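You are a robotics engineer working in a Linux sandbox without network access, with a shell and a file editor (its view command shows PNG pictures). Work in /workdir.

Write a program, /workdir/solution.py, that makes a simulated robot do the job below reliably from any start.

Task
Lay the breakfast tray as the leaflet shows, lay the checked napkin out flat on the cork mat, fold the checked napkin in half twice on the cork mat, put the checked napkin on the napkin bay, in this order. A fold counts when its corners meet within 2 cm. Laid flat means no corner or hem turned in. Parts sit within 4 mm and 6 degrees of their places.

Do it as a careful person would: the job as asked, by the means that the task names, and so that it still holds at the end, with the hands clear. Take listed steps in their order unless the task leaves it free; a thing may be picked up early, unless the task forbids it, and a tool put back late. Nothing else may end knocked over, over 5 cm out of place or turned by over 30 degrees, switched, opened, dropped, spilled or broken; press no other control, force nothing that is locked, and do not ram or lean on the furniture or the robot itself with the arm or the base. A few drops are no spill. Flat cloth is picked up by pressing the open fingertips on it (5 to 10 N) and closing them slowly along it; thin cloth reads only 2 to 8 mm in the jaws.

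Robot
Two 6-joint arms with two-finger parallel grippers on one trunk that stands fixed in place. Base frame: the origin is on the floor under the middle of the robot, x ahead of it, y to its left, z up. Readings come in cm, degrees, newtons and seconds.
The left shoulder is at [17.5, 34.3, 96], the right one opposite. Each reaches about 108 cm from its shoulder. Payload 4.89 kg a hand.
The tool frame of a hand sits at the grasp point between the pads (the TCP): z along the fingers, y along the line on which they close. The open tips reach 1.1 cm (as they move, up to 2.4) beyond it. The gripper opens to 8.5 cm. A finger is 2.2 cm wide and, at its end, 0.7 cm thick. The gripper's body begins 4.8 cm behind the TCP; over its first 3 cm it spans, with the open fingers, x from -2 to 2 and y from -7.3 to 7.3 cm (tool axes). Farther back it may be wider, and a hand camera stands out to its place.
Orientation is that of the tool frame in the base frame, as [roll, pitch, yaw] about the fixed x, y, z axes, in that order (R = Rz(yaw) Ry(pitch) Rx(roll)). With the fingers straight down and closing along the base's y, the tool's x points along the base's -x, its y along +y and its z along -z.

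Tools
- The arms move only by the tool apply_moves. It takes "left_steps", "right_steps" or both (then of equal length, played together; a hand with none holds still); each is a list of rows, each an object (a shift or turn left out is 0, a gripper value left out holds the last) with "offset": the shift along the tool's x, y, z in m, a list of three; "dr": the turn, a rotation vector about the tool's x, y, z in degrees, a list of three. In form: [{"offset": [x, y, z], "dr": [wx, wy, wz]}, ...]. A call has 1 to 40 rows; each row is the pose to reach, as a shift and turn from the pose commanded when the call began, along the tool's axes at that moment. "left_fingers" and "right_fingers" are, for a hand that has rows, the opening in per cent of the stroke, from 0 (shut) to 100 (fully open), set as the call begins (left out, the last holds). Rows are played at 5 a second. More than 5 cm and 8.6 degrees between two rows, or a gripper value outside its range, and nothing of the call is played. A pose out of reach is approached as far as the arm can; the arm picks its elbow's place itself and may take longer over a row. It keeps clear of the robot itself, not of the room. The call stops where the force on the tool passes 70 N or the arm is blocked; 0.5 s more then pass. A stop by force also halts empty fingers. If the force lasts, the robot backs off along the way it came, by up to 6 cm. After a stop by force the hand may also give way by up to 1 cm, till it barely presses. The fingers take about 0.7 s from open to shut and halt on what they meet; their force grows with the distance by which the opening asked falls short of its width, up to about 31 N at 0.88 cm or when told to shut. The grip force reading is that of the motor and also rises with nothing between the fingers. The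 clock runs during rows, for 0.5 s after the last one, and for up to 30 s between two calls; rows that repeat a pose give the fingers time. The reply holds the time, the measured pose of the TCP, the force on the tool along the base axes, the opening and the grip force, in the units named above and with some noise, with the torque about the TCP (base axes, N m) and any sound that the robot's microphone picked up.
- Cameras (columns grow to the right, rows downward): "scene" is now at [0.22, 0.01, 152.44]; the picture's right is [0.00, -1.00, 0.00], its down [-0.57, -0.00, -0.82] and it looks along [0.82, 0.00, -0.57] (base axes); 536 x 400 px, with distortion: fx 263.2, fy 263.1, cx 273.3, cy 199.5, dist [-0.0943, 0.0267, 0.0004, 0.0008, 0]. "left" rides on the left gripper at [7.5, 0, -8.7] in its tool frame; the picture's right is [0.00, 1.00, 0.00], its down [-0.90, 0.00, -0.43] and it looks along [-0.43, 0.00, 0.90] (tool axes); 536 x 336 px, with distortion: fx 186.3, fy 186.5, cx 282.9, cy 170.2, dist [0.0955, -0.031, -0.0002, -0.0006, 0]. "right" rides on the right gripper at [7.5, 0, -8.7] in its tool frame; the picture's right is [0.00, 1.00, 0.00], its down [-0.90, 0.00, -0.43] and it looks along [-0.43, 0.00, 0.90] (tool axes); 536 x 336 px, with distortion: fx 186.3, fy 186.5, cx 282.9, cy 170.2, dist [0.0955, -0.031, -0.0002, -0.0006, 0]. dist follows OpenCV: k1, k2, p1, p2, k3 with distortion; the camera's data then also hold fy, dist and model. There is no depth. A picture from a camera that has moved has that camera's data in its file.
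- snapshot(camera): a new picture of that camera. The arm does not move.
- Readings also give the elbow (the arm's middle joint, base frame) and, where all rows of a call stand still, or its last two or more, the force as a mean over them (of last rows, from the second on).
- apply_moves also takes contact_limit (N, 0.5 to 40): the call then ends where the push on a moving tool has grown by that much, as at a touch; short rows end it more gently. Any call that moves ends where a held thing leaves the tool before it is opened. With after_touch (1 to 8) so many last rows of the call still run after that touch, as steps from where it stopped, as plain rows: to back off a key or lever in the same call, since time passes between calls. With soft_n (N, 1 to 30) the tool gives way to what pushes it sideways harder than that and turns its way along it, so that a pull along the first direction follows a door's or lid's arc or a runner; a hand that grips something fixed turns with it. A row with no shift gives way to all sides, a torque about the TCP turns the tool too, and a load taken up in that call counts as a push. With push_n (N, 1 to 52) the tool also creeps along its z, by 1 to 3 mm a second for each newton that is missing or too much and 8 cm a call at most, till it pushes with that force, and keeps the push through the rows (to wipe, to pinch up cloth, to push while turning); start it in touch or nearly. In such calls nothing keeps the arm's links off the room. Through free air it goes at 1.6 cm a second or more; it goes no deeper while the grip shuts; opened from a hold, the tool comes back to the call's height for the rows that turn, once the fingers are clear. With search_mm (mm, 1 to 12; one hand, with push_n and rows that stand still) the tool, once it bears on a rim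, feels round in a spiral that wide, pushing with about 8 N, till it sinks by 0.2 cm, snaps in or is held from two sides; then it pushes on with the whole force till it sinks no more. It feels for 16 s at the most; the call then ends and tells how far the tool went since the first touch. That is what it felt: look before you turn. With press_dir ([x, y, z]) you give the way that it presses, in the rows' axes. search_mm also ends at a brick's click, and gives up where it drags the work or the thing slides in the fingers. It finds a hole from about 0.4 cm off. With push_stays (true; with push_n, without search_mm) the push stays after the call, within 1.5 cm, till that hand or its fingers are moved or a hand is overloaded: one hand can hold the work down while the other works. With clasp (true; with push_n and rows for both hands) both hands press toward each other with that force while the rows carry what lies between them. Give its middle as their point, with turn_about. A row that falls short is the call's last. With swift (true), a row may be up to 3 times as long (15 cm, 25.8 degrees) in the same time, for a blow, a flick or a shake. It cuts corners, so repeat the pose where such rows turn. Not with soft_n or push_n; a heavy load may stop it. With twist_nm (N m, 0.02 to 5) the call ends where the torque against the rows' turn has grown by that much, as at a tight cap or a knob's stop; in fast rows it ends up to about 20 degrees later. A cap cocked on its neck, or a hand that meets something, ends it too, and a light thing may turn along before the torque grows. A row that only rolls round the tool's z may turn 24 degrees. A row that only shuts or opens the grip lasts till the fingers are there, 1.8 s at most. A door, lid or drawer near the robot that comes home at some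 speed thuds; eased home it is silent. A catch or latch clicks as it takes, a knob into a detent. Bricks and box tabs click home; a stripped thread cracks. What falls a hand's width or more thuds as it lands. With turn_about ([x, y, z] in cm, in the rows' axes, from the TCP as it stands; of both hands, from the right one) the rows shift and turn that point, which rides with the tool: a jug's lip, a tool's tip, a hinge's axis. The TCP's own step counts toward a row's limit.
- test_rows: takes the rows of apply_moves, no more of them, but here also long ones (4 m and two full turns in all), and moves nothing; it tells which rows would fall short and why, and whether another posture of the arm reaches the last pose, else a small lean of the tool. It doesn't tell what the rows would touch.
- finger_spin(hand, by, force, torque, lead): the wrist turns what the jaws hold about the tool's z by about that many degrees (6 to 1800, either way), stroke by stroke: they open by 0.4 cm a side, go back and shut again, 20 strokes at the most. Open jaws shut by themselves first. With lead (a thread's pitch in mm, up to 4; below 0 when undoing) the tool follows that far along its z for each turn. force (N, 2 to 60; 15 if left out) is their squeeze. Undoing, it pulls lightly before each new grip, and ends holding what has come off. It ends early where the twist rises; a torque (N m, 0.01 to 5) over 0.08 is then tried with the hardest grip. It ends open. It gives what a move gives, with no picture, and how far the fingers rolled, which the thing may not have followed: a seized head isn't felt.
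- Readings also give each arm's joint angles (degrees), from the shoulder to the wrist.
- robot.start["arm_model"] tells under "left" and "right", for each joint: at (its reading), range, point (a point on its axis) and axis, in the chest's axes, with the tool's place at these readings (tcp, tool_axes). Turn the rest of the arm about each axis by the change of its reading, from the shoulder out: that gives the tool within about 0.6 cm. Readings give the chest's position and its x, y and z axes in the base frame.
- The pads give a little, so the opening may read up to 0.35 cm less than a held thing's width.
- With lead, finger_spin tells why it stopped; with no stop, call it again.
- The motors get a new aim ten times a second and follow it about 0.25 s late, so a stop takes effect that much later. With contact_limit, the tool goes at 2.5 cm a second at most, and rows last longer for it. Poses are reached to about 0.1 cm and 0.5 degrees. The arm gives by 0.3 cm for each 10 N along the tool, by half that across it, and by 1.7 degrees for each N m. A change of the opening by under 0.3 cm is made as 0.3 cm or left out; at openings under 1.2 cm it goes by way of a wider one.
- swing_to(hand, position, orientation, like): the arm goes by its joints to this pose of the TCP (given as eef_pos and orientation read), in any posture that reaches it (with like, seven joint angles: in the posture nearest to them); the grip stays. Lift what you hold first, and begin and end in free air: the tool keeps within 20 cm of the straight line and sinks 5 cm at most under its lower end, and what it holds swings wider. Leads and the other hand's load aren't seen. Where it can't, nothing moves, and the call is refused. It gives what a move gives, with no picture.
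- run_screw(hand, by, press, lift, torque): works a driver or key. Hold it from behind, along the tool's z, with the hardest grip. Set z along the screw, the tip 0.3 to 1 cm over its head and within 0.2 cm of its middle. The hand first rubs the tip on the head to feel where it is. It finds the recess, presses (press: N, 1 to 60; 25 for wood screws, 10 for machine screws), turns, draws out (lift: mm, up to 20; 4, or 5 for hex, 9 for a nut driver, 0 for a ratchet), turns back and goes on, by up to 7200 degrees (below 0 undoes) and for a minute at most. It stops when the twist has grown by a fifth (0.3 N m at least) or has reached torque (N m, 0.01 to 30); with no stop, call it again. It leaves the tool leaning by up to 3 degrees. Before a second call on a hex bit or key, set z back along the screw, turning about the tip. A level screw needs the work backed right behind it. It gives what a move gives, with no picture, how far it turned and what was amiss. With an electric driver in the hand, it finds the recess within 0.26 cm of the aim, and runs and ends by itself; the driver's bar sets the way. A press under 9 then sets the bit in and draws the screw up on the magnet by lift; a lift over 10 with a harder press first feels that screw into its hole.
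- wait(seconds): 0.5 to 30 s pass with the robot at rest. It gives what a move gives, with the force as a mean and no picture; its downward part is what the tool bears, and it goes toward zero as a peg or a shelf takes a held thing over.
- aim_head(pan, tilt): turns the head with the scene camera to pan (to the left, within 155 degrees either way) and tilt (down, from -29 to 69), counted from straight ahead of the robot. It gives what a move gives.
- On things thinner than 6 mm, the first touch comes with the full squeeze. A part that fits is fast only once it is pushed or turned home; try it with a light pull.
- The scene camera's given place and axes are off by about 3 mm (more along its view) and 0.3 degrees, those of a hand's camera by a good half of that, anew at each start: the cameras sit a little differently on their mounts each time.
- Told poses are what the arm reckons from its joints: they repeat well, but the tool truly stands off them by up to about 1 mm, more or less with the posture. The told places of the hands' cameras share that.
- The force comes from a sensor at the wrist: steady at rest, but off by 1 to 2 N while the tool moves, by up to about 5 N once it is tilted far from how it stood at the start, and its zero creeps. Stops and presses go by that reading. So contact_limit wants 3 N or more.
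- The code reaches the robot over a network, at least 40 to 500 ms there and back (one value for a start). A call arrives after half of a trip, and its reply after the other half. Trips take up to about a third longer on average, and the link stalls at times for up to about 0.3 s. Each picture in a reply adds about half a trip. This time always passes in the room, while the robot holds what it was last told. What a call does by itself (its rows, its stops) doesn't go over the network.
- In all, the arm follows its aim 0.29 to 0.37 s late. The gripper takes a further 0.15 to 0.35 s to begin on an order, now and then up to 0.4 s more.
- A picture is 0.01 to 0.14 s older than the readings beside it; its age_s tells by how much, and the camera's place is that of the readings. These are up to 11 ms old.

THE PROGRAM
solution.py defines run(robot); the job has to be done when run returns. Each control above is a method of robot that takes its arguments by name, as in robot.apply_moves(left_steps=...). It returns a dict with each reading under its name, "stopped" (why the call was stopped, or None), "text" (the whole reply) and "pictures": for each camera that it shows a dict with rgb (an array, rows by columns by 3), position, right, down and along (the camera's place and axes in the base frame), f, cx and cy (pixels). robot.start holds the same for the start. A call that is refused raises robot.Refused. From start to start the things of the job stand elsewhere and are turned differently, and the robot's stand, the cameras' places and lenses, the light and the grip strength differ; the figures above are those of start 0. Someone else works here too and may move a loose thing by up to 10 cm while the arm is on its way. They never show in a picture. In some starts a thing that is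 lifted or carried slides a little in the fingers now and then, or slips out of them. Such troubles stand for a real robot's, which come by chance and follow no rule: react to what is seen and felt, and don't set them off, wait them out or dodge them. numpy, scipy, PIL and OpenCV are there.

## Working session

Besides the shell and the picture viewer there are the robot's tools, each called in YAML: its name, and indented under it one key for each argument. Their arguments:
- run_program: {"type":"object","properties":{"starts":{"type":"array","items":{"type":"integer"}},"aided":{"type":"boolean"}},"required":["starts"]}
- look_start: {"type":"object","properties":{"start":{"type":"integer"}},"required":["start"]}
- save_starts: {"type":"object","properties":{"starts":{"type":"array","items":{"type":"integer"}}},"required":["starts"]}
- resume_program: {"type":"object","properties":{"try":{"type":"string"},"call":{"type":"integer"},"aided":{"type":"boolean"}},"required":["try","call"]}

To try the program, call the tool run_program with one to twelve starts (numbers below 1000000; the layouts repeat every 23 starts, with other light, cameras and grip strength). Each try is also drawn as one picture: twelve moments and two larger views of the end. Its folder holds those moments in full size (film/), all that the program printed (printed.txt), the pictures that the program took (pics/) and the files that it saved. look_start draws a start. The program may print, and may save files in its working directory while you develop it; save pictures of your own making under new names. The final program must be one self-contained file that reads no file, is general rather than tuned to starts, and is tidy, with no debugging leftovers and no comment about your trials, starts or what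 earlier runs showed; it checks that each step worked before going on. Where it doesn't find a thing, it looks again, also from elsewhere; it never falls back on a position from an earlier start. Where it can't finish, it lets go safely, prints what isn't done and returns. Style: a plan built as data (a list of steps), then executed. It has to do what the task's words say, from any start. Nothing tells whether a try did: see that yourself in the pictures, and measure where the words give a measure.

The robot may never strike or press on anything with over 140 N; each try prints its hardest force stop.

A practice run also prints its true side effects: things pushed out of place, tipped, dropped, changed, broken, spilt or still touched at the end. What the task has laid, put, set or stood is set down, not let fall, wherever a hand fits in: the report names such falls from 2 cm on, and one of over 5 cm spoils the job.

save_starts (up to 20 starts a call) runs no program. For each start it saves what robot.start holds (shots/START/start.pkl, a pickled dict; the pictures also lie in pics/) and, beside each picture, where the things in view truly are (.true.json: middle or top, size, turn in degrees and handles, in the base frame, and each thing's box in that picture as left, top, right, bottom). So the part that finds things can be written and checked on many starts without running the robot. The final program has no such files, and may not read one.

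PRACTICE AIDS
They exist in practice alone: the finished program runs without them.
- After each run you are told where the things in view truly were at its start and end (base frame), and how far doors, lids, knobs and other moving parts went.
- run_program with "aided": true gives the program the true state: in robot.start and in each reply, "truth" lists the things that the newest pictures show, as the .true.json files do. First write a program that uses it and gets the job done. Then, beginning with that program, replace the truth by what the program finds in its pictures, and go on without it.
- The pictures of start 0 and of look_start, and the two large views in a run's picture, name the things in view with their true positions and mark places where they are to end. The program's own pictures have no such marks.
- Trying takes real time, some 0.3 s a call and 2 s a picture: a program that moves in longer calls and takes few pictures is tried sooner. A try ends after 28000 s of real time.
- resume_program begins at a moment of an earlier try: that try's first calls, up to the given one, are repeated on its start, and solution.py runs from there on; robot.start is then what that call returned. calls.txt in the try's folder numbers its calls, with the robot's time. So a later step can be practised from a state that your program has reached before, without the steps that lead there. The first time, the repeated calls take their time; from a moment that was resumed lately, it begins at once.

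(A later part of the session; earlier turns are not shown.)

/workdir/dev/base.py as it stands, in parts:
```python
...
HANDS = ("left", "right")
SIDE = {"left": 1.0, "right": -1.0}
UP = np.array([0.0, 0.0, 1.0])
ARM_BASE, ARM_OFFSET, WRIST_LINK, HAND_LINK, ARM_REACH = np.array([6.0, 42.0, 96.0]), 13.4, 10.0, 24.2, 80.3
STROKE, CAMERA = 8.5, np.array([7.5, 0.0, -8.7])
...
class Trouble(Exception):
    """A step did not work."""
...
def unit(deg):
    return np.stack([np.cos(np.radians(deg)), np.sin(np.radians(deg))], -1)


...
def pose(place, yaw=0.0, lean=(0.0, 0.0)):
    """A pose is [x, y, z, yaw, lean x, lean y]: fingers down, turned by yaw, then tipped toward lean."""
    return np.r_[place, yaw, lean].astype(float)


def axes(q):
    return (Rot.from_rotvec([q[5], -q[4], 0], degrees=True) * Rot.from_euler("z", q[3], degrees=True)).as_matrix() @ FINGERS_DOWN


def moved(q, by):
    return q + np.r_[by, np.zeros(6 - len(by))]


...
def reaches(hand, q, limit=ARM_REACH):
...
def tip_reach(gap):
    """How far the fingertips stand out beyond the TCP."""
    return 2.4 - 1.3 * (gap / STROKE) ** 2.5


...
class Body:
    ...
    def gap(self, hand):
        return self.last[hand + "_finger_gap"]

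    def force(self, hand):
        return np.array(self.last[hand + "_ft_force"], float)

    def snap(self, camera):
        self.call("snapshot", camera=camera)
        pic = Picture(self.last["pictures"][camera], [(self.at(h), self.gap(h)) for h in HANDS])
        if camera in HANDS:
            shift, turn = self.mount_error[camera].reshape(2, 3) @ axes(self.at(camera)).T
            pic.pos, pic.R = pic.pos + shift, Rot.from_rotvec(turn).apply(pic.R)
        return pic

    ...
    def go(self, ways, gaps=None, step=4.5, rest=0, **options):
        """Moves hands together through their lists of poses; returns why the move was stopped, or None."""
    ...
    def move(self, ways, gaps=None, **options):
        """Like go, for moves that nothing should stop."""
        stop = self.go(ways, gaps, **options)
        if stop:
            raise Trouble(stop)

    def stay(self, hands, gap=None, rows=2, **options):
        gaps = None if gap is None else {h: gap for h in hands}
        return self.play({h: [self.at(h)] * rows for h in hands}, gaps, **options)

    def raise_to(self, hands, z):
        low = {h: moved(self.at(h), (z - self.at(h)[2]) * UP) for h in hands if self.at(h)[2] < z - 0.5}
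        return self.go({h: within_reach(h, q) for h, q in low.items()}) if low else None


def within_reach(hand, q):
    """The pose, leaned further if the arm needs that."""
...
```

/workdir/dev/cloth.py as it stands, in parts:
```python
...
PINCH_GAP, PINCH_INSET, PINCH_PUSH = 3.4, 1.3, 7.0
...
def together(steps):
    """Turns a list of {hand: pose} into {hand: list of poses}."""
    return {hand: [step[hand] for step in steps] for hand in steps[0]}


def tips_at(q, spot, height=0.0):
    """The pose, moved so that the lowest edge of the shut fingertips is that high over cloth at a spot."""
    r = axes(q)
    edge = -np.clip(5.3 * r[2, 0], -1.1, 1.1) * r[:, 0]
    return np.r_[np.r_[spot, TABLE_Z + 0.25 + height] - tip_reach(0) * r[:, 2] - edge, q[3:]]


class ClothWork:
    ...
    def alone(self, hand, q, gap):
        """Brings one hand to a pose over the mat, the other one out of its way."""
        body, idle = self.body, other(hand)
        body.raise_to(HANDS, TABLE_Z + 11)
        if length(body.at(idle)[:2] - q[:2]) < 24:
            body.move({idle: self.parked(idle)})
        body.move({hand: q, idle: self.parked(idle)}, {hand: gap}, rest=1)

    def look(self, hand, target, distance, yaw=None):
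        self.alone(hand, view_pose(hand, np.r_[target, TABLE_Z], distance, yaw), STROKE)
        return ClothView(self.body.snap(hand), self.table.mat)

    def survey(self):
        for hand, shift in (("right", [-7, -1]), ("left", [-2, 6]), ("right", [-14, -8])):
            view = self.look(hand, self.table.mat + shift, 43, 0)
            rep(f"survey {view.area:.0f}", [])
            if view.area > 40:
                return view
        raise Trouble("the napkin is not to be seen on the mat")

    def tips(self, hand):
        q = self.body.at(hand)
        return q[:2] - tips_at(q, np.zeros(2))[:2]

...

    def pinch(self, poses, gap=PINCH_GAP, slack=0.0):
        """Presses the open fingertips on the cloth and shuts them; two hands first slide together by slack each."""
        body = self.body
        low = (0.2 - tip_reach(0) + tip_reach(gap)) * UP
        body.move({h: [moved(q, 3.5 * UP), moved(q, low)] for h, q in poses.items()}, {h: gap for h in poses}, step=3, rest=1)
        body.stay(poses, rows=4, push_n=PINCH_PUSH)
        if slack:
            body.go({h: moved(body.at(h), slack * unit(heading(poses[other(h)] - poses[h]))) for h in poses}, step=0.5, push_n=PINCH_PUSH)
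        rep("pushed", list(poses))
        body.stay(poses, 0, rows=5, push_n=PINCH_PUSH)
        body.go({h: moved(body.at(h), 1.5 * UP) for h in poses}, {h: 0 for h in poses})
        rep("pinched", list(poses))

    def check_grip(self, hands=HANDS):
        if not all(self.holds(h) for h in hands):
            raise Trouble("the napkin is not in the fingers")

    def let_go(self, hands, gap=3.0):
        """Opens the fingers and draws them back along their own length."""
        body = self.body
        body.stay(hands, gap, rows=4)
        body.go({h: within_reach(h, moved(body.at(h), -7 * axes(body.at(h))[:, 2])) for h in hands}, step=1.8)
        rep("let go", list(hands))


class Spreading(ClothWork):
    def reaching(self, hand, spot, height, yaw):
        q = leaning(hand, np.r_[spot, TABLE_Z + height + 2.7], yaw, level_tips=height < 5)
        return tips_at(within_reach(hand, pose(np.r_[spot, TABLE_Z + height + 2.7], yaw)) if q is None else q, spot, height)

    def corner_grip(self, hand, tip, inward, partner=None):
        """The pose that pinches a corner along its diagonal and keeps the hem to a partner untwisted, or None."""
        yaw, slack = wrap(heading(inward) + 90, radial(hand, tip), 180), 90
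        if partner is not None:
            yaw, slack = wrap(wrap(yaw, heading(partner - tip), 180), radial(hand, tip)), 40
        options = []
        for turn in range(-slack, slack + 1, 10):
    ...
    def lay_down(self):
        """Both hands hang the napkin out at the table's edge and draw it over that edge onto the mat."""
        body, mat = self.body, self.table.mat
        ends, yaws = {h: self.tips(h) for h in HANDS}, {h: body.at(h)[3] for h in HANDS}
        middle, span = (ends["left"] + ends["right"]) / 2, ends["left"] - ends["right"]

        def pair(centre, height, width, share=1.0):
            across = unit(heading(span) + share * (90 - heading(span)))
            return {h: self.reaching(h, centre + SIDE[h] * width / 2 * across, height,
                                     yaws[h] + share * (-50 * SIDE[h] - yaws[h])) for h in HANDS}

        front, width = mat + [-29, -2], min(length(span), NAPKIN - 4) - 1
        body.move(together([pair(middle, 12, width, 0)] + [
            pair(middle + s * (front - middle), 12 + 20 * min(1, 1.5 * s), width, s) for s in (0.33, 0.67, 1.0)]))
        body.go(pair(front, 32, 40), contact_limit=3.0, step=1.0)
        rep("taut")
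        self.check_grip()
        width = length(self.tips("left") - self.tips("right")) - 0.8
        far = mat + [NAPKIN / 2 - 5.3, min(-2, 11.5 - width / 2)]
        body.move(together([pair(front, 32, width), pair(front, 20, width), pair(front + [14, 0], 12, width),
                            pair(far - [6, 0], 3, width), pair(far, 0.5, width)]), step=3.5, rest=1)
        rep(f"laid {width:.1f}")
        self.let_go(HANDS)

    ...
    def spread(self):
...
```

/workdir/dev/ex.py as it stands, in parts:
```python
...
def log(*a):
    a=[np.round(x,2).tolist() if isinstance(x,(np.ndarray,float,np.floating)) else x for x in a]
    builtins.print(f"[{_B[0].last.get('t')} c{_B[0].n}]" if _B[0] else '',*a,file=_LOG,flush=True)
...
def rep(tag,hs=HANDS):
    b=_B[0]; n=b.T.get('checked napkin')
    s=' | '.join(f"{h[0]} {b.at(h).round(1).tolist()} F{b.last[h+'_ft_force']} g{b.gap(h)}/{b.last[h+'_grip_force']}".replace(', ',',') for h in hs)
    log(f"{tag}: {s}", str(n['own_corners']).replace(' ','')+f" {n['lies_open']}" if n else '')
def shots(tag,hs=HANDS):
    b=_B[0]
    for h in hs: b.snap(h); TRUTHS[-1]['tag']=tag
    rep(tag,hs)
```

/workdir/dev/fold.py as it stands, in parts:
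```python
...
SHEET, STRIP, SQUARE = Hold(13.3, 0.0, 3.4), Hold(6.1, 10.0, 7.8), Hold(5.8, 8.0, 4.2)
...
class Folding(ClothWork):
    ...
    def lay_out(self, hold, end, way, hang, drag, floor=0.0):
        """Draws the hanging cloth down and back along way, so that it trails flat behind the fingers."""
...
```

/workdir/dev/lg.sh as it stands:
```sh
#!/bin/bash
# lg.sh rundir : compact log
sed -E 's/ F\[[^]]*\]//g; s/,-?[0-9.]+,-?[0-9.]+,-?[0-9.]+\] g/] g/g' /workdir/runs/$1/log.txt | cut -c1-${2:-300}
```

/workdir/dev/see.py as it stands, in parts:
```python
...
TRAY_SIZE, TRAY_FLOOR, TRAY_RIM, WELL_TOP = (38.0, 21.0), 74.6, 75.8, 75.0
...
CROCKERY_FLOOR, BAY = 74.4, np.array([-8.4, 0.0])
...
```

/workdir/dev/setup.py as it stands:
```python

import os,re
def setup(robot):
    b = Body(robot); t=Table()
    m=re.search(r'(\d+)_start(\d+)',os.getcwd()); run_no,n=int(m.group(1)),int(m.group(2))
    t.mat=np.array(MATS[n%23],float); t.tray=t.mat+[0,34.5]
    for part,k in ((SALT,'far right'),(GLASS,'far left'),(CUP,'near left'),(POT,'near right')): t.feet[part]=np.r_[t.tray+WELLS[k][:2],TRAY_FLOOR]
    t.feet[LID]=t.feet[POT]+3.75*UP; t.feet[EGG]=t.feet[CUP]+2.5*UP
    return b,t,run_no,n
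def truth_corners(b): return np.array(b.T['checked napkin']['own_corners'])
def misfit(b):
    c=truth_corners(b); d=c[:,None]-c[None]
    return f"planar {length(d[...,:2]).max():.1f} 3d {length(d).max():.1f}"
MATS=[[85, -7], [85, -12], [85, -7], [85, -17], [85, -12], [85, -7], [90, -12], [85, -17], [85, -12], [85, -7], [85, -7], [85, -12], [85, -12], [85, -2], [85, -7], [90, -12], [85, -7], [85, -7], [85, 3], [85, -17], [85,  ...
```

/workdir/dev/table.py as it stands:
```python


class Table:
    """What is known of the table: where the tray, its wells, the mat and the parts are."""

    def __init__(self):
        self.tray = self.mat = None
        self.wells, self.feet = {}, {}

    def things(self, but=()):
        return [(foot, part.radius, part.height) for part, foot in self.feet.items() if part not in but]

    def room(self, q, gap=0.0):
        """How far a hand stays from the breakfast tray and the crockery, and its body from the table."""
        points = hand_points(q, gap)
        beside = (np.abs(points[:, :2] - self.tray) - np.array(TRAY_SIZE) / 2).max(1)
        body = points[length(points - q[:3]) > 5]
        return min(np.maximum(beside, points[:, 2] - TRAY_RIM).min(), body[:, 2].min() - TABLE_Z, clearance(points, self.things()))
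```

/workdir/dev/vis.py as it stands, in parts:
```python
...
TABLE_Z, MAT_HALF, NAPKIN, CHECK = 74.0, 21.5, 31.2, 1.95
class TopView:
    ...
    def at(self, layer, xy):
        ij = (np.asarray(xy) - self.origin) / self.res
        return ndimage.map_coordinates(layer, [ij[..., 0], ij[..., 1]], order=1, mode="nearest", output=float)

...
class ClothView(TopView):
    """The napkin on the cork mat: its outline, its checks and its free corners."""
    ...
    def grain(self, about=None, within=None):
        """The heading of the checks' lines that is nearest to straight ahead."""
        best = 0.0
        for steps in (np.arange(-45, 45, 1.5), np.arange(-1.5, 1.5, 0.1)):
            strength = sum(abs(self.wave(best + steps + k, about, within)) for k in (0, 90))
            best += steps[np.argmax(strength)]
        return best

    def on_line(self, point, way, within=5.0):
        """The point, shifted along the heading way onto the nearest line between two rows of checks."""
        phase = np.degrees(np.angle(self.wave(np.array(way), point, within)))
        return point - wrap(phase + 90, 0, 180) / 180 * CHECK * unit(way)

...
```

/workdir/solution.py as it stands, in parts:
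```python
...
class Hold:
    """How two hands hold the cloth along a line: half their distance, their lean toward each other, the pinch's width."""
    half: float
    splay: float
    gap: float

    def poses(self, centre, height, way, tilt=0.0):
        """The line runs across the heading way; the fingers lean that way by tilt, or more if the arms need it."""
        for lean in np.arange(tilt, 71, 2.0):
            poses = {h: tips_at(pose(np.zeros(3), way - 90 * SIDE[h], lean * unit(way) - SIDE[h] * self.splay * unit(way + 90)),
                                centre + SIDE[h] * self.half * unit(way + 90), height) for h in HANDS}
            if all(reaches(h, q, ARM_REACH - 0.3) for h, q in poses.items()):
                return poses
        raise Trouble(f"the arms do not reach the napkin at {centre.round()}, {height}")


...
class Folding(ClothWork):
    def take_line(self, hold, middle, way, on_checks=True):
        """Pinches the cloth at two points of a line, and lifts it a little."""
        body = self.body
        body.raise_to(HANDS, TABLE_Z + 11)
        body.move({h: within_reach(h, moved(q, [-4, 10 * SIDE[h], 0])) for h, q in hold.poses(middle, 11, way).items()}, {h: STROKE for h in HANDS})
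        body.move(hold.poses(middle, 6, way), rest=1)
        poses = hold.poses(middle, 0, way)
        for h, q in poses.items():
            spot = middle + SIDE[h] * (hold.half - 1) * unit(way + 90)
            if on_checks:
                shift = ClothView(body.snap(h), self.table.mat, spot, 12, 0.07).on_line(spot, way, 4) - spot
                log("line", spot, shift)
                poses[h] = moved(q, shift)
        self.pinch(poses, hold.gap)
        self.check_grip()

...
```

resume_program:
  try: "036_start4"
  call: 93
  aided: true

```text
start 4: the program ran to its end; ended at 218 s after 22 calls; force stops 0; side effects: bt napkin is still touched; picture: runs/037_start4/film.png
truly, at the start (base frame, cm): juice glass middle [98.1, 48.2, 78.2], turned 1.0 degrees; salt shaker middle [93.2, 41.6, 77.6], turned 1.0 degrees; marmalade pot middle [87.6, 48.2, 76.6], turned 1.0 degrees; egg cup middle [77.4, 48.4, 76.3], turned 1.0 degrees; marmalade pot lid middle [82.2, 42.2, 75.8], turned 1.0 degrees; boiled egg middle [70.7, 42.3, 77.5], turned 1.0 degrees; checked napkin middle [82.1, -15.5, 75.8], its own corners [[75.9, -15.2, 74.1], [84.4, -24.1, 74.2], [94.5, -18.2, 74.1], [78.9, -3.4, 74.1]], 26% lying open; cork mat top [85.0, -12.0, 74.0], turned -90.0 degrees; napkin bay top [76.6, 22.5, 74.6], turned -90.0 degrees
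truly, at the end (base frame, cm): egg cup middle [77.4, 48.4, 76.3], turned 1.0 degrees; marmalade pot lid middle [82.2, 42.2, 75.8], turned 1.0 degrees; boiled egg middle [70.7, 42.3, 77.5], turned 1.0 degrees; checked napkin middle [77.0, -10.6, 83.6], its own corners [[85.4, -11.4, 76.9], [82.3, -14.7, 77.1], [82.5, -12.6, 75.3], [82.7, -12.8, 74.9]], 7% lying open; cork mat top [85.0, -12.0, 74.0], turned -90.0 degrees; napkin bay top [76.6, 22.5, 74.6], turned -90.0 degrees; breakfast tray middle [85.0, 22.5, 74.9], turned -90.0 degrees
```

```bash
cd /workdir/dev; cat ../runs/037_start4/log.txt | cut -c1-250
```

```text
[195.3 c3] pushed g 7.89 7.85 Fz 6.7 6.2 z 75.66 along [0.0, 0.0, 0.0, 0.0] across [0.0, 0.0, 0.0, 0.0] z [74.9, 74.1, 75.4, 74.1]
[197.1 c4] closing 7.0 g 6.96 6.86 Fz 8.5 8.3 z 75.98 along [-0.38, -0.38, 0.51, 0.45] across [0.14, 0.14, 0.24, 0.37] z [74.9, 74.1, 75.4, 74.1]
[199.0 c5] closing 6.2 g 6.01 6.07 Fz 8.4 6.9 z 76.23 along [-0.82, -0.79, 1.05, 0.96] across [0.09, 0.18, 0.26, 0.29] z [74.9, 74.1, 75.4, 74.1]
[200.8 c6] closing 5.4 g 5.05 5.12 Fz 8.2 7.2 z 76.42 along [-1.26, -1.23, 1.46, 1.4] across [0.03, 0.13, 0.21, 0.34] z [74.9, 74.1, 75.5, 74.1]
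[203.3 c9] closing 4.6 g 4.46 4.46 Fz 6.6 6.7 z 76.51 along [-1.67, -1.64, 1.87, 1.78] across [0.08, 0.17, 0.17, 0.2] z [74.9, 74.1, 75.4, 74.1]
[205.2 c10] closing 3.8 g 3.46 3.46 Fz 8.4 7.0 z 76.61 along [-2.08, -2.08, 2.19, 2.19] across [0.12, 0.12, 0.16, 0.16] z [74.9, 74.1, 75.5, 74.1]
[207.0 c11] closing 3.0 g 2.81 2.67 Fz 7.2 6.9 z 76.69 along [-2.43, -2.34, 2.63, 2.54] across [0.03, 0.0, 0.21, 0.25] z [74.9, 74.1, 75.4, 74.1]
[209.6 c14] closing 2.2 g 1.82 2.01 Fz 6.3 7.4 z 76.74 along [-2.79, -2.79, 3.17, 3.11] across [-0.05, -0.05, 0.23, 0.36] z [74.9, 74.1, 75.4, 74.1]
[211.4 c15] closing 1.4 g 1.16 1.12 Fz 7.6 7.2 z 76.74 along [-3.14, -2.82, 3.32, 3.2] across [-0.14, -0.14, 0.07, 0.01] z [75.0, 74.1, 75.4, 74.1]
[213.4 c16] closing 0 g 0.69 0.76 Fz 5.6 8.6 z 76.75 along [-3.33, -2.92, 3.42, 3.16] across [-0.38, -0.43, 0.03, -0.09] z [75.0, 74.1, 75.4, 74.1]
[215.0 c19] lifted g 0.59 0.26 Fz -0.1 -0.1 z 77.78 along [-4.54, -2.71, 3.96, 3.38] across [0.69, -0.72, 0.05, -0.06] z [74.8, 74.1, 75.4, 74.1]
[217.5 c20] hung g 0.59 0.26 Fz 0.0 0.4 z 90.80 along [-13.66, -15.58, 12.88, 15.72] across [0.18, -1.57, -0.86, -1.25] z [76.9, 74.9, 77.1, 75.3]
```

```bash
cd /workdir/dev; cat > e28.py <<'EOF'

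def run(robot):
    b,t,r,n=setup(robot); w=Folding(b,t); mat=t.mat
    b.snap('left'); C0=truth_corners(b); way=70.0; mid=np.array([77.0,-10.27])
    def show(tag):
        d=truth_corners(b)-C0
        log(tag,f"g {b.gap('left')} {b.gap('right')} Fz {b.force('left')[2]} {b.force('right')[2]} z {b.at('left')[2]:.2f}",'along',(d[:,:2]@unit(way))[[0,3,1,2]],'across',(d[:,:2]@unit(way-90))[[0,3,1,2]],'z',(C0+d)[[0,3,1,2],2])
    try:
        poses=STRIP.poses(mid,0,way); gap=GAP
        low = (0.2 - tip_reach(0) + tip_reach(gap)) * UP
        b.move({h: [moved(q, 3.5 * UP), moved(q, low)] for h, q in poses.items()}, {h: gap for h in poses}, step=3, rest=1)
        b.stay(poses, rows=4, push_n=7)
        b.stay(poses, END, rows=5, push_n=7); show(f'gathered')
        b.go({h: moved(b.at(h), RISE * UP) for h in poses}); show('eased')
        b.stay(poses, 0, rows=5); show('shut'); b.snap('left'); b.snap('right')
        b.go({h: moved(b.at(h), 1.5 * UP) for h in poses}); show('lifted')
        b.move(together([STRIP.poses(mid, 3, way), STRIP.poses(mid, 8, way), STRIP.poses(mid, 13, way - 15),
                            STRIP.poses(mid, 14, way / 2 - 8), STRIP.poses(mid, 14, 0, 8)]), step=3)
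        w.centre = np.array([mat[0] - 9, np.clip(0, mat[1] - 10, mat[1] + 10)])
        w.lay_out(STRIP, w.centre - gap/2 * unit(0), 0, 15.6-gap/2+0.6, 6.0)
        log(misfit(b), truth_corners(b)[[0,3,1,2]]-truth_corners(b)[3]*[1,1,0])
    except Exception: log(traceback.format_exc()); print(traceback.format_exc()[-100:])
GAP,END,RISE=7.8,2.2,0.7
EOF
./mk.sh base.py vis.py see.py ex.py table.py cloth.py fold.py setup.py e28.py
```

```text
(no output)
```

resume_program:
  try: "036_start4"
  call: 93
  aided: true

```text
start 4: the program ran to its end; ended at 220 s after 16 calls; force stops 0; side effects: none; picture: runs/038_start4/film.png
truly, at the start (base frame, cm): juice glass middle [98.1, 48.2, 78.2], turned 1.0 degrees; salt shaker middle [93.2, 41.6, 77.6], turned 1.0 degrees; marmalade pot middle [87.6, 48.2, 76.6], turned 1.0 degrees; egg cup middle [77.4, 48.4, 76.3], turned 1.0 degrees; marmalade pot lid middle [82.2, 42.2, 75.8], turned 1.0 degrees; boiled egg middle [70.7, 42.3, 77.5], turned 1.0 degrees; checked napkin middle [82.1, -15.5, 75.8], its own corners [[75.9, -15.2, 74.1], [84.4, -24.1, 74.2], [94.5, -18.2, 74.1], [78.9, -3.4, 74.1]], 26% lying open; cork mat top [85.0, -12.0, 74.0], turned -90.0 degrees; napkin bay top [76.6, 22.5, 74.6], turned -90.0 degrees
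truly, at the end (base frame, cm): juice glass middle [98.1, 48.2, 78.2], turned 1.0 degrees; salt shaker middle [93.2, 41.6, 77.6], turned 1.0 degrees; checked napkin middle [77.2, -2.8, 74.3], its own corners [[84.3, -10.7, 75.3], [81.7, -9.8, 74.0], [84.8, -9.9, 74.4], [85.3, -9.7, 74.3]], 26% lying open; cork mat top [85.0, -12.0, 74.0], turned -90.0 degrees; napkin bay top [76.6, 22.5, 74.6], turned -90.0 degrees; breakfast tray middle [85.0, 22.5, 74.9], turned -90.0 degrees; crockery tray middle [84.7, 45.5, 75.0], turned -89.0 degrees
```

```bash
cd /workdir/dev; ./lg.sh 038_start4 250; sed -i 's/^GAP,END,RISE=.*/GAP,END,RISE=5.6,2.0,0.6/' e28.py; ./mk.sh base.py vis.py see.py ex.py table.py cloth.py fold.py setup.py e28.py
```

```text
[199.2 c4] gathered g 2.11 2.01 Fz 7.9 6.4 z 76.74 along [-2.84, -2.72, 3.11, 3.02] across [0.08, 0.14, 0.36, 0.39] z [74.9, 74.1, 75.4, 74.1]
[200.4 c5]    stop: stopped in row 1 (left hand): the held thing left the tool; the commanded pose is now the measured one
[200.4 c5] eased g 2.08 1.95 Fz 0.0 0.4 z 76.94 along [-2.84, -2.72, 2.98, 3.02] across [0.08, 0.14, 0.3, 0.39] z [74.9, 74.1, 75.4, 74.1]
[202.8 c6] shut g 0.23 0.33 Fz 0.8 1.9 z 76.97 along [-3.28, -2.72, 3.77, 3.03] across [0.34, 0.14, 0.12, -0.15] z [75.0, 74.1, 75.4, 74.1]
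[204.4 c9] lifted g 0.23 0.26 Fz -0.1 0.0 z 78.46 along [-4.46, -3.49, 4.14, 3.44] across [1.2, 0.63, -0.02, -0.19] z [74.9, 74.1, 75.5, 74.1]
[211.1 c13] hung: l [92.2,3.6,90.2] g0.23/44.9 | r [92.3,-7.6,90.0] g0.26/44.3 [[95.1,-10.3,75.6],[91.2,-9.3,76.3],[92.9,-9.6,74.3],[92.9,-9.1,74.2]] 0.06
[215.5 c14] laid: l [70.7,3.7,77.4] g0.23/44.8 | r [70.8,-7.5,77.2] g0.26/44.9 [[84.1,-10.7,75.4],[81.6,-9.8,74.0],[84.7,-10.0,74.4],[85.2,-9.7,74.3]] 0.23
[219.4 c16] let go: l [66.7,4.8,83.0] g1.85/0.0 | r [66.7,-8.7,82.8] g1.75/0.1 [[84.3,-10.7,75.3],[81.7,-9.8,74.0],[84.8,-9.9,74.4],[85.3,-9.7,74.3]] 0.26
[219.4 c16] planar 3.6 3d 3.6 [[-1.0, -1.0, 75.3], [0.0, 0.0, 74.3], [-3.6, -0.1, 74.0], [-0.5, -0.2, 74.4]]
```

resume_program:
  try: "036_start4"
  call: 93
  aided: true

```text
start 4: the program ran to its end; ended at 223 s after 16 calls; force stops 0; side effects: none; picture: runs/039_start4/film.png
truly, at the start (base frame, cm): juice glass middle [98.1, 48.2, 78.2], turned 1.0 degrees; salt shaker middle [93.2, 41.6, 77.6], turned 1.0 degrees; marmalade pot middle [87.6, 48.2, 76.6], turned 1.0 degrees; egg cup middle [77.4, 48.4, 76.3], turned 1.0 degrees; marmalade pot lid middle [82.2, 42.2, 75.8], turned 1.0 degrees; boiled egg middle [70.7, 42.3, 77.5], turned 1.0 degrees; checked napkin middle [82.1, -15.5, 75.8], its own corners [[75.9, -15.2, 74.1], [84.4, -24.1, 74.2], [94.5, -18.2, 74.1], [78.9, -3.4, 74.1]], 26% lying open; cork mat top [85.0, -12.0, 74.0], turned -90.0 degrees; napkin bay top [76.6, 22.5, 74.6], turned -90.0 degrees
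truly, at the end (base frame, cm): juice glass middle [98.1, 48.2, 78.2], turned 1.0 degrees; checked napkin middle [79.2, -2.2, 74.4], its own corners [[86.0, -9.9, 75.2], [84.1, -9.2, 74.0], [87.2, -9.6, 74.6], [87.6, -8.2, 74.1]], 26% lying open; cork mat top [85.0, -12.0, 74.0], turned -90.0 degrees; napkin bay top [76.6, 22.5, 74.6], turned -90.0 degrees; breakfast tray middle [85.0, 22.5, 74.9], turned -90.0 degrees; crockery tray middle [84.7, 45.5, 75.0], turned -89.0 degrees
```

```bash
cd /workdir/dev; ./lg.sh 039_start4 250
```

```text
[198.3 c4] gathered g 1.82 1.91 Fz 8.2 7.7 z 76.68 along [-1.78, -1.5, 2.06, 1.97] across [-0.2, -0.31, 0.1, 0.14] z [74.9, 74.1, 75.5, 74.1]
[199.3 c5] eased g 1.75 1.88 Fz 0.1 0.3 z 76.81 along [-1.78, -1.5, 1.87, 1.78] across [-0.2, -0.31, 0.17, 0.2] z [74.9, 74.1, 75.4, 74.1]
[206.2 c6] shut g 0.26 0.26 Fz 2.3 0.6 z 76.85 along [-2.79, -1.48, 2.56, 1.77] across [-0.05, -0.85, 0.02, -0.11] z [74.9, 74.1, 75.5, 74.1]
[207.8 c9] lifted g 0.26 0.26 Fz -0.1 -0.1 z 78.27 along [-3.14, -1.79, 2.79, 2.12] across [-0.14, -0.84, 0.05, -0.03] z [75.0, 74.1, 75.5, 74.1]
[214.6 c13] hung: l [94.4,3.6,91.2] g0.23/45.2 | r [94.4,-7.6,91.2] g0.26/12.2 [[97.9,-9.8,76.5],[93.1,-9.3,76.3],[95.0,-9.5,74.3],[95.4,-7.7,74.3]] 0.07
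[219.3 c14] laid: l [71.8,3.7,77.3] g0.23/44.6 | r [71.8,-7.5,77.3] g0.26/11.8 [[86.0,-9.9,75.3],[84.1,-9.2,74.0],[87.2,-9.5,74.6],[87.6,-8.2,74.1]] 0.25
[223.1 c16] let go: l [67.8,4.8,82.9] g1.75/0.0 | r [67.8,-8.7,82.9] g1.75/0.2 [[86.0,-9.9,75.2],[84.1,-9.2,74.0],[87.2,-9.6,74.6],[87.6,-8.2,74.1]] 0.26
[223.1 c16] planar 3.6 3d 3.6 [[-1.6, -1.7, 75.2], [0.0, 0.0, 74.1], [-3.5, -1.0, 74.0], [-0.4, -1.4, 74.6]]
```

```bash
cd /workdir/dev
cp fold.py fold_old3.py; cat > fold.py <<'EOF'


# ---------------------------------------------------------------- folding the napkin

TABLE_EDGE = -23.5      # from the mat's middle


@dataclass
class Hold:
    """How two hands hold the cloth along a line: half their distance, their lean toward each other, the pinch's width."""
    half: float
    splay: float
    gap: float
    yaws: dict

    def poses(self, centre, height, way, tilt=0.0):
        """The line runs across the heading way; the fingers lean that way by tilt, or more if the arms need it."""
        for lean in np.arange(tilt, 50, 2.0):
            poses = {h: tips_at(pose(np.zeros(3), way + self.yaws[h], lean * unit(way) - SIDE[h] * self.splay * unit(way + 90)),
                                centre + SIDE[h] * self.half * unit(way + 90), height) for h in HANDS}
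            if all(reaches(h, q, ARM_REACH - 0.3) for h, q in poses.items()):
                return poses
        raise Trouble(f"the arms do not reach the napkin at {centre.round()}, {height}")


SHEET = Hold(13.3, 0.0, 3.4, {"left": -90, "right": 90})
STRIP = Hold(6.1, 14.0, 7.8, {"left": -90, "right": -90})


class Folding(ClothWork):
    push = 7

    def take_line(self, hold, middle, way):
        """Pinches the cloth at two points of a line, and lifts it a little."""
        body = self.body
        body.raise_to(HANDS, TABLE_Z + 11)
        body.move({h: within_reach(h, moved(q, [-4, 10 * SIDE[h], 0])) for h, q in hold.poses(middle, 11, way).items()}, {h: STROKE for h in HANDS})
        body.move(hold.poses(middle, 6, way), rest=1)
        poses = hold.poses(middle, 0, way)
        for h, q in poses.items():
            spot = middle + SIDE[h] * (hold.half - 1) * unit(way + 90)
            shift = ClothView(body.snap(h), self.table.mat, spot, 12, 0.07).on_line(spot, way, 4) - spot
            log("line", spot, shift)
            poses[h] = moved(q, shift)
        self.pinch(poses, hold.gap, push=self.push if hold is STRIP else 7)
        self.check_grip()

    def fold(self, hold, middle, way, y):
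        """Lifts the cloth by its middle line, hangs it in front of the table, and draws it back on over the edge."""
        body = self.body
        self.take_line(hold, middle, way)
        hang, edge = (NAPKIN - hold.gap) / 2, np.array([self.table.mat[0] + TABLE_EDGE, y])
        front = edge - [3.5, 0]
        body.move(together([hold.poses(middle, z, way) for z in (3, 9)] + [
            hold.poses(middle + s * (front - middle), hang + z, way * (1 - s)) for s, z in ((0.1, 1), (0.4, 3), (0.7, 3), (1, 3))]), step=3)
        body.move(hold.poses(front, hang - 6, 0), step=3, rest=2)
        shots("hung")
        self.check_grip()
        body.move(together([hold.poses(edge + [s, 0], z, 0, tilt) for s, z, tilt in
                            ((2, hang - 7, -10), (9, 3, -25), (hang + 3.5, 1.0, -35))]), step=2, rest=1)
        rep("laid")
        body.stay(HANDS, 2.2, rows=4)
        body.go({h: within_reach(h, moved(body.at(h), [4, 0, 5.5])) for h in HANDS}, step=1.8)
        rep("let go")

    def fold_once(self):
        mat = self.table.mat
        view = self.survey()
        way = view.grain()
        self.fold(SHEET, view.on_line(view.on_line(view.middle, way, 12), way + 90, 12), way, np.clip(-8, mat[1] - 4, mat[1] + 4))

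    def fold_again(self):
        mat = self.table.mat
        view = self.survey()
        quad, way = view.quad(), view.grain() + 90
        rep(f"STRIP {view.area:.0f} {way:.1f} {quad.sides.round(1)} {quad.short.round(1)} {(quad.middle - mat).round(1)}", [])
        self.y = np.clip(0, mat[1] - 10, mat[1] + 10)
        self.fold(STRIP, view.on_line(quad.middle, way, 12), way, self.y)

    def see_square(self, near, tag, hand="left"):
        view = self.look(hand, near, 27, 0)
        quad, way = view.quad(), view.grain()
        rep(f"{tag} {misfit(self.body)} {view.area:.0f} {way:.1f} {quad.sides.round(1)} {quad.short.round(1)} {(quad.middle - self.table.mat).round(1)}", [])
        return quad, way

    def slide(self, start, end, turn):
        """Presses on the folded napkin with the open fingers and shifts and turns it as a whole."""
        body = self.body
        q = tips_at(pose(np.zeros(3), -turn / 2 - 20), start)
        self.alone("left", moved(q, 7 * UP), STROKE)
        body.move({"left": moved(q, -0.8 * UP)}, step=2, rest=1)
        body.stay(["left"], rows=4, push_n=5)
        body.move({"left": body.at("left") + np.r_[end - start, 0, turn, 0, 0]}, step=1.0, rest=1, push_n=5)
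        body.move({"left": moved(body.at("left"), 6 * UP)})

    def drag_to_bay(self, gap, inset):
        body, mat, bay = self.body, self.table.mat, self.table.tray + BAY
        quad, way = self.see_square(np.array([mat[0] - 12, self.y]), "SQUARE")
        start = np.array([bay[0], mat[1] + 11])
        self.slide(quad.middle, start, 90 - way)
        quad, way = self.see_square(start, "TURNED")
        spot, way = quad.tips[:2].mean(0) - inset * unit(way + 90), way - 90

        def hand(c, z, way=-90, tilt=0.0):
            return within_reach("left", tips_at(pose(np.zeros(3), way + 90, tilt * unit(way)), c, z))

        self.alone("left", hand(spot, 8, way), STROKE)
        self.pinch({"left": hand(spot, 0, way)}, gap)
        self.check_grip(["left"])
        shots("taken", ["left"])
        goal = bay + [0, NAPKIN / 4 - inset - gap / 4]
        rim = np.array([goal[0], self.table.tray[1] - TRAY_SIZE[1] / 2])
        body.move({"left": [hand(spot, 3, way, 5), hand(rim - [0, 2], 6, tilt=15)]}, step=1.5, rest=1)
        shots("at rim", ["left"])
        body.move({"left": [hand(rim + [0, 6], 5.5, tilt=25), hand(goal - [0, 4], 2.8, tilt=30), hand(goal, 1.7, tilt=30)]}, step=1.5, rest=1)
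        shots("in bay", ["left"])
        self.let_go(["left"], 2.0)
        self.look("left", bay, 24, 0)
        rep(f"END {misfit(body)} {(truth_corners(body).mean(0)[:2] - bay).round(1)}", [])
        spot = bay + [-3.5, NAPKIN / 4 - 3.2]
        body.move({"left": hand(spot, 6)}, {"left": 3.5}, rest=2)
        body.move({"left": hand(spot, 1.0)}, step=2, rest=1)
        body.stay(["left"], rows=4, push_n=5)
        body.go({"left": moved(body.at("left"), [0, -1.0, 0])}, {"left": 5.5}, step=0.3, rest=1, push_n=5)
        body.move({"left": moved(body.at("left"), 6 * UP)})
        self.look("left", bay, 24, 0)
        rep(f"IRONED {misfit(body)}", [])

    def carry_to_bay(self, over):
        body, mat, bay = self.body, self.table.mat, self.table.tray + BAY
        quad, way = self.see_square(np.array([mat[0] - 12, self.y]), "SQUARE")
        edge, half = np.array([mat[0] + TABLE_EDGE, mat[1] + 10]), NAPKIN / 8 ** 0.5
        self.slide(quad.middle, edge + [half - over, 0], 45 - way)
        rep(f"SLID {misfit(body)}", [])

        def hand(c, z, way, tilt):
            q = pose(np.zeros(3), way - 90, tilt * unit(way))
            return moved(q, np.r_[c, TABLE_Z + z] - tip_reach(0) * axes(q)[:, 2])

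        body.move({"left": [hand(edge - [4, 0], 12, 0, 30), hand(edge - [9, 0], 5, 0, 85), hand(edge - [8, 0], -0.5, 0, 85)]}, {"left": 7.0}, rest=1)
        shots("before", ["left"])
        body.move({"left": hand(edge - [0.6, 0], 0, 0, 85)}, step=1.5, rest=1)
        shots("around", ["left"])
        body.stay(["left"], 0, rows=5)
        shots("taken", ["left"])
        hang = 2 * half - over
        body.move({"left": [hand(edge, 3, 0, 75), hand(edge + [5, 0], 12, 0, 40), hand(edge + [10, 2], hang + 4, -20, 30)]}, step=2.5)
        end = bay + (half - over) * unit(135)
        body.move({"left": hand(end + (hang + 2) * unit(-55), hang + 2.5, -50, 30)}, step=2.5, rest=3)
        shots("hung", ["left"])
        body.move({"left": [hand(end + 0.8 * hang * unit(-52), 0.75 * hang, -50, 30), hand(end + 0.35 * hang * unit(-45), 4.5, -45, 42),
                            hand(end, 2.2, -45, 45)]}, step=2, rest=1)
        shots("in bay", ["left"])
        self.let_go(["left"], 2.0)
        self.look("left", bay, 24, 0)
        rep(f"END {misfit(body)} {(truth_corners(body).mean(0)[:2] - bay).round(1)}", [])
EOF
python3 - <<'EOF'
s=open('cloth.py').read()
s=s.replace("def pinch(self, poses, gap=PINCH_GAP, slack=0.0):","def pinch(self, poses, gap=PINCH_GAP, slack=0.0, push=PINCH_PUSH):")
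s=s.replace("rows=4, push_n=PINCH_PUSH","rows=4, push_n=push").replace("rows=5, push_n=PINCH_PUSH)","rows=5, push_n=push)\n        rep('shut', list(poses))")
s=s.replace("pair(far - [6, 0], 3, width), pair(far, 0.5, width)]","pair(far - [6, 0], 3 + self.drop, width), pair(far - [0.25 * self.drop, 0], 0.5 + self.drop, width)]")
s=s.replace("class Spreading(ClothWork):\n","class Spreading(ClothWork):\n    drop = 0.0\n\n")
open('cloth.py','w').write(s)
EOF
cat > e25.py <<'EOF'

def test(b, ways):
    opt={}
    for hand, poses in ways.items():
        q0=b.at(hand); r0=axes(q0)
        opt[hand+"_steps"]=[{"offset":(r0.T@(q[:3]-q0[:3])/100).tolist(),"dr":Rot.from_matrix(r0.T@axes(q)).as_rotvec(degrees=True).tolist()} for q in poses]
    try: return b.robot.test_rows(**opt)['text'].replace('; another posture of the arm reaches the last pose','').replace('\n',' | ')[:300]
    except b.robot.Refused as e: return 'REFUSED '+str(e)
def run(robot):
    b,t,r,n=setup(robot)
    b.move({'left':pose([60,20,95],-30),'right':pose([75,-30,95],-30)})
    for mat in ([85,-17],[85,-7],[85,3],[90,-12]):
      mat=np.array(mat,float); hold=STRIP
      for way in (86,94):
        middle=np.array([mat[0]-12.2,np.clip(-8,mat[1]-4,mat[1]+4)]); y=np.clip(0, mat[1] - 10, mat[1] + 10)
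        hang, edge = (NAPKIN - hold.gap) / 2, np.array([mat[0] + TABLE_EDGE, y]); front = edge - [3.5, 0]
        w=[{h: within_reach(h, moved(q, [-4, 10 * SIDE[h], 0])) for h, q in hold.poses(middle, 11, way).items()}]+[hold.poses(middle, z, way) for z in (6,-0.9,3, 9)] + [hold.poses(middle + s * (front - middle), hang + z, way * (1 - s)) for s, z in ((0.1, 1), (0.4, 3), (0.7, 3), (1, 3))]+[hold.poses(front, hang - 6, 0)]+[hold.poses(edge + [s, 0], z, 0, tilt) for s, z, tilt in ((2, hang - 7, -10), (9, 3, -25), (hang + 3.5, 1.0, -35))]
        log(mat,way,[int(s['left'][4]) for s in w[-3:]],test(b,together(w)))
      def hand(c, z, way, tilt):
            q = pose(np.zeros(3), way - 90, tilt * unit(way))
            return moved(q, np.r_[c, TABLE_Z + z] - tip_reach(0) * axes(q)[:, 2])
      edge=np.array([mat[0] + TABLE_EDGE, mat[1] + 10]); end=mat+[-8.4,34.5]+6.5*unit(135)
      log(' face',test(b,{'left':[hand(edge - [4, 0], 12, 0, 30), hand(edge - [9, 0], 5, 0, 85), hand(edge - [8, 0], -0.5, 0, 85),hand(edge - [0.6, 0], 0, 0, 85),hand(edge + [5, 0], 12, 0, 40),hand(end + 19.5 * unit(-55), 20, -50, 30),hand(end, 2.2, -45, 45)]}))
EOF
./mk.sh base.py vis.py see.py ex.py table.py cloth.py fold.py setup.py e25.py
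```

```text
(no output)
```

run_program:
  starts: [4]

```text
start 4: the program ran to its end; ended at 6 s after 13 calls; force stops 0; side effects: none; picture: runs/040_start4/film.png
truly, at the start (base frame, cm): juice glass middle [98.1, 48.2, 78.2], turned 1.0 degrees; salt shaker middle [93.2, 41.6, 77.6], turned 1.0 degrees; marmalade pot middle [87.6, 48.2, 76.6], turned 1.0 degrees; egg cup middle [77.4, 48.4, 76.3], turned 1.0 degrees; marmalade pot lid middle [82.2, 42.2, 75.8], turned 1.0 degrees; boiled egg middle [70.7, 42.3, 77.5], turned 1.0 degrees; checked napkin middle [82.1, -15.5, 75.8], its own corners [[75.9, -15.2, 74.1], [84.4, -24.1, 74.2], [94.5, -18.2, 74.1], [78.9, -3.4, 74.1]], 26% lying open; cork mat top [85.0, -12.0, 74.0], turned -90.0 degrees; napkin bay top [76.6, 22.5, 74.6], turned -90.0 degrees
truly, at the end (base frame, cm): salt shaker middle [93.2, 41.6, 77.6], turned 1.0 degrees; marmalade pot middle [87.6, 48.2, 76.6], turned 1.0 degrees; egg cup middle [77.4, 48.4, 76.3], turned 1.0 degrees; marmalade pot lid middle [82.2, 42.2, 75.8], turned 1.0 degrees; boiled egg middle [70.7, 42.3, 77.5], turned 1.0 degrees; checked napkin middle [82.1, -15.5, 75.8], its own corners [[75.9, -15.2, 74.1], [84.4, -24.1, 74.2], [94.5, -18.2, 74.1], [78.9, -3.4, 74.1]], 26% lying open; cork mat top [85.0, -12.0, 74.0], turned -90.0 degrees; breakfast tray middle [85.0, 22.5, 74.9], turned -90.0 degrees; crockery tray middle [84.7, 45.5, 75.0], turned -89.0 degrees
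```

```bash
cd /workdir; cat runs/040_start4/log.txt | cut -c1-330
```

```text
[3.3 c1] [85.0, -17.0] 86 [-10, -25, -23] every row is in reach
[3.3 c1] [85.0, -17.0] 94 [-10, -25, -23] every row is in reach
[3.3 c1]  face every row is in reach
[3.3 c1] [85.0, -7.0] 86 [-10, -25, -29] every row is in reach
[3.3 c1] [85.0, -7.0] 94 [-10, -25, -29] every row is in reach
[3.3 c1]  face every row is in reach
[3.3 c1] [85.0, 3.0] 86 [-10, -25, -29] every row is in reach
[3.3 c1] [85.0, 3.0] 94 [-10, -25, -29] every row is in reach
[3.3 c1]  face left hand would fall short: row 2, 3, 4 (row 2: joint 4 at its end (1 is at the shoulder); short by 0.5 cm and 3.0 degrees)
[3.3 c1] [90.0, -12.0] 86 [-10, -25, -17] every row is in reach
[3.3 c1] [90.0, -12.0] 94 [-10, -25, -17] every row is in reach
[3.3 c1]  face every row is in reach
```

```bash
cd /workdir/dev
sed -i 's/edge, half = np.array(\[mat\[0\] + TABLE_EDGE, mat\[1\] + 10\])/edge, half = np.array([mat[0] + TABLE_EDGE, min(3, mat[1] + 10)])/' fold.py
cat > e26.py <<'EOF'

def run(robot):
    b,t,r,n=setup(robot)
    V={1:(0,7,(4.2,1.6)),4:(4,7,(3.2,1.1)),7:(4,15,(4.2,1.6)),8:(2,15,4.5),19:(4,7,4.5),2:(4,15,4.5),
       13:(2,7,(3.2,1.1)),18:(4,15,4.5),5:(0,15,4.5),6:(4,15,(4.2,1.6)),21:(6,7,(5.2,2.1)),10:(6,15,(3.2,1.1))}[n]
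    log('variant',V)
    try:
        s=Spreading(b,t); s.drop=V[0]; s.spread(); rep('FLAT',[])
        w=Folding(b,t); w.push=V[1]; w.fold_once(); w.fold_again()
        if isinstance(V[2],tuple): w.drag_to_bay(*V[2])
        else: w.carry_to_bay(V[2])
    except Exception: log(traceback.format_exc()); print(traceback.format_exc()[-100:])
EOF
./mk.sh base.py vis.py see.py ex.py table.py cloth.py fold.py setup.py e26.py; python3 -m pyflakes ../solution.py 2>/dev/null | head
```

```text
(no output)
```

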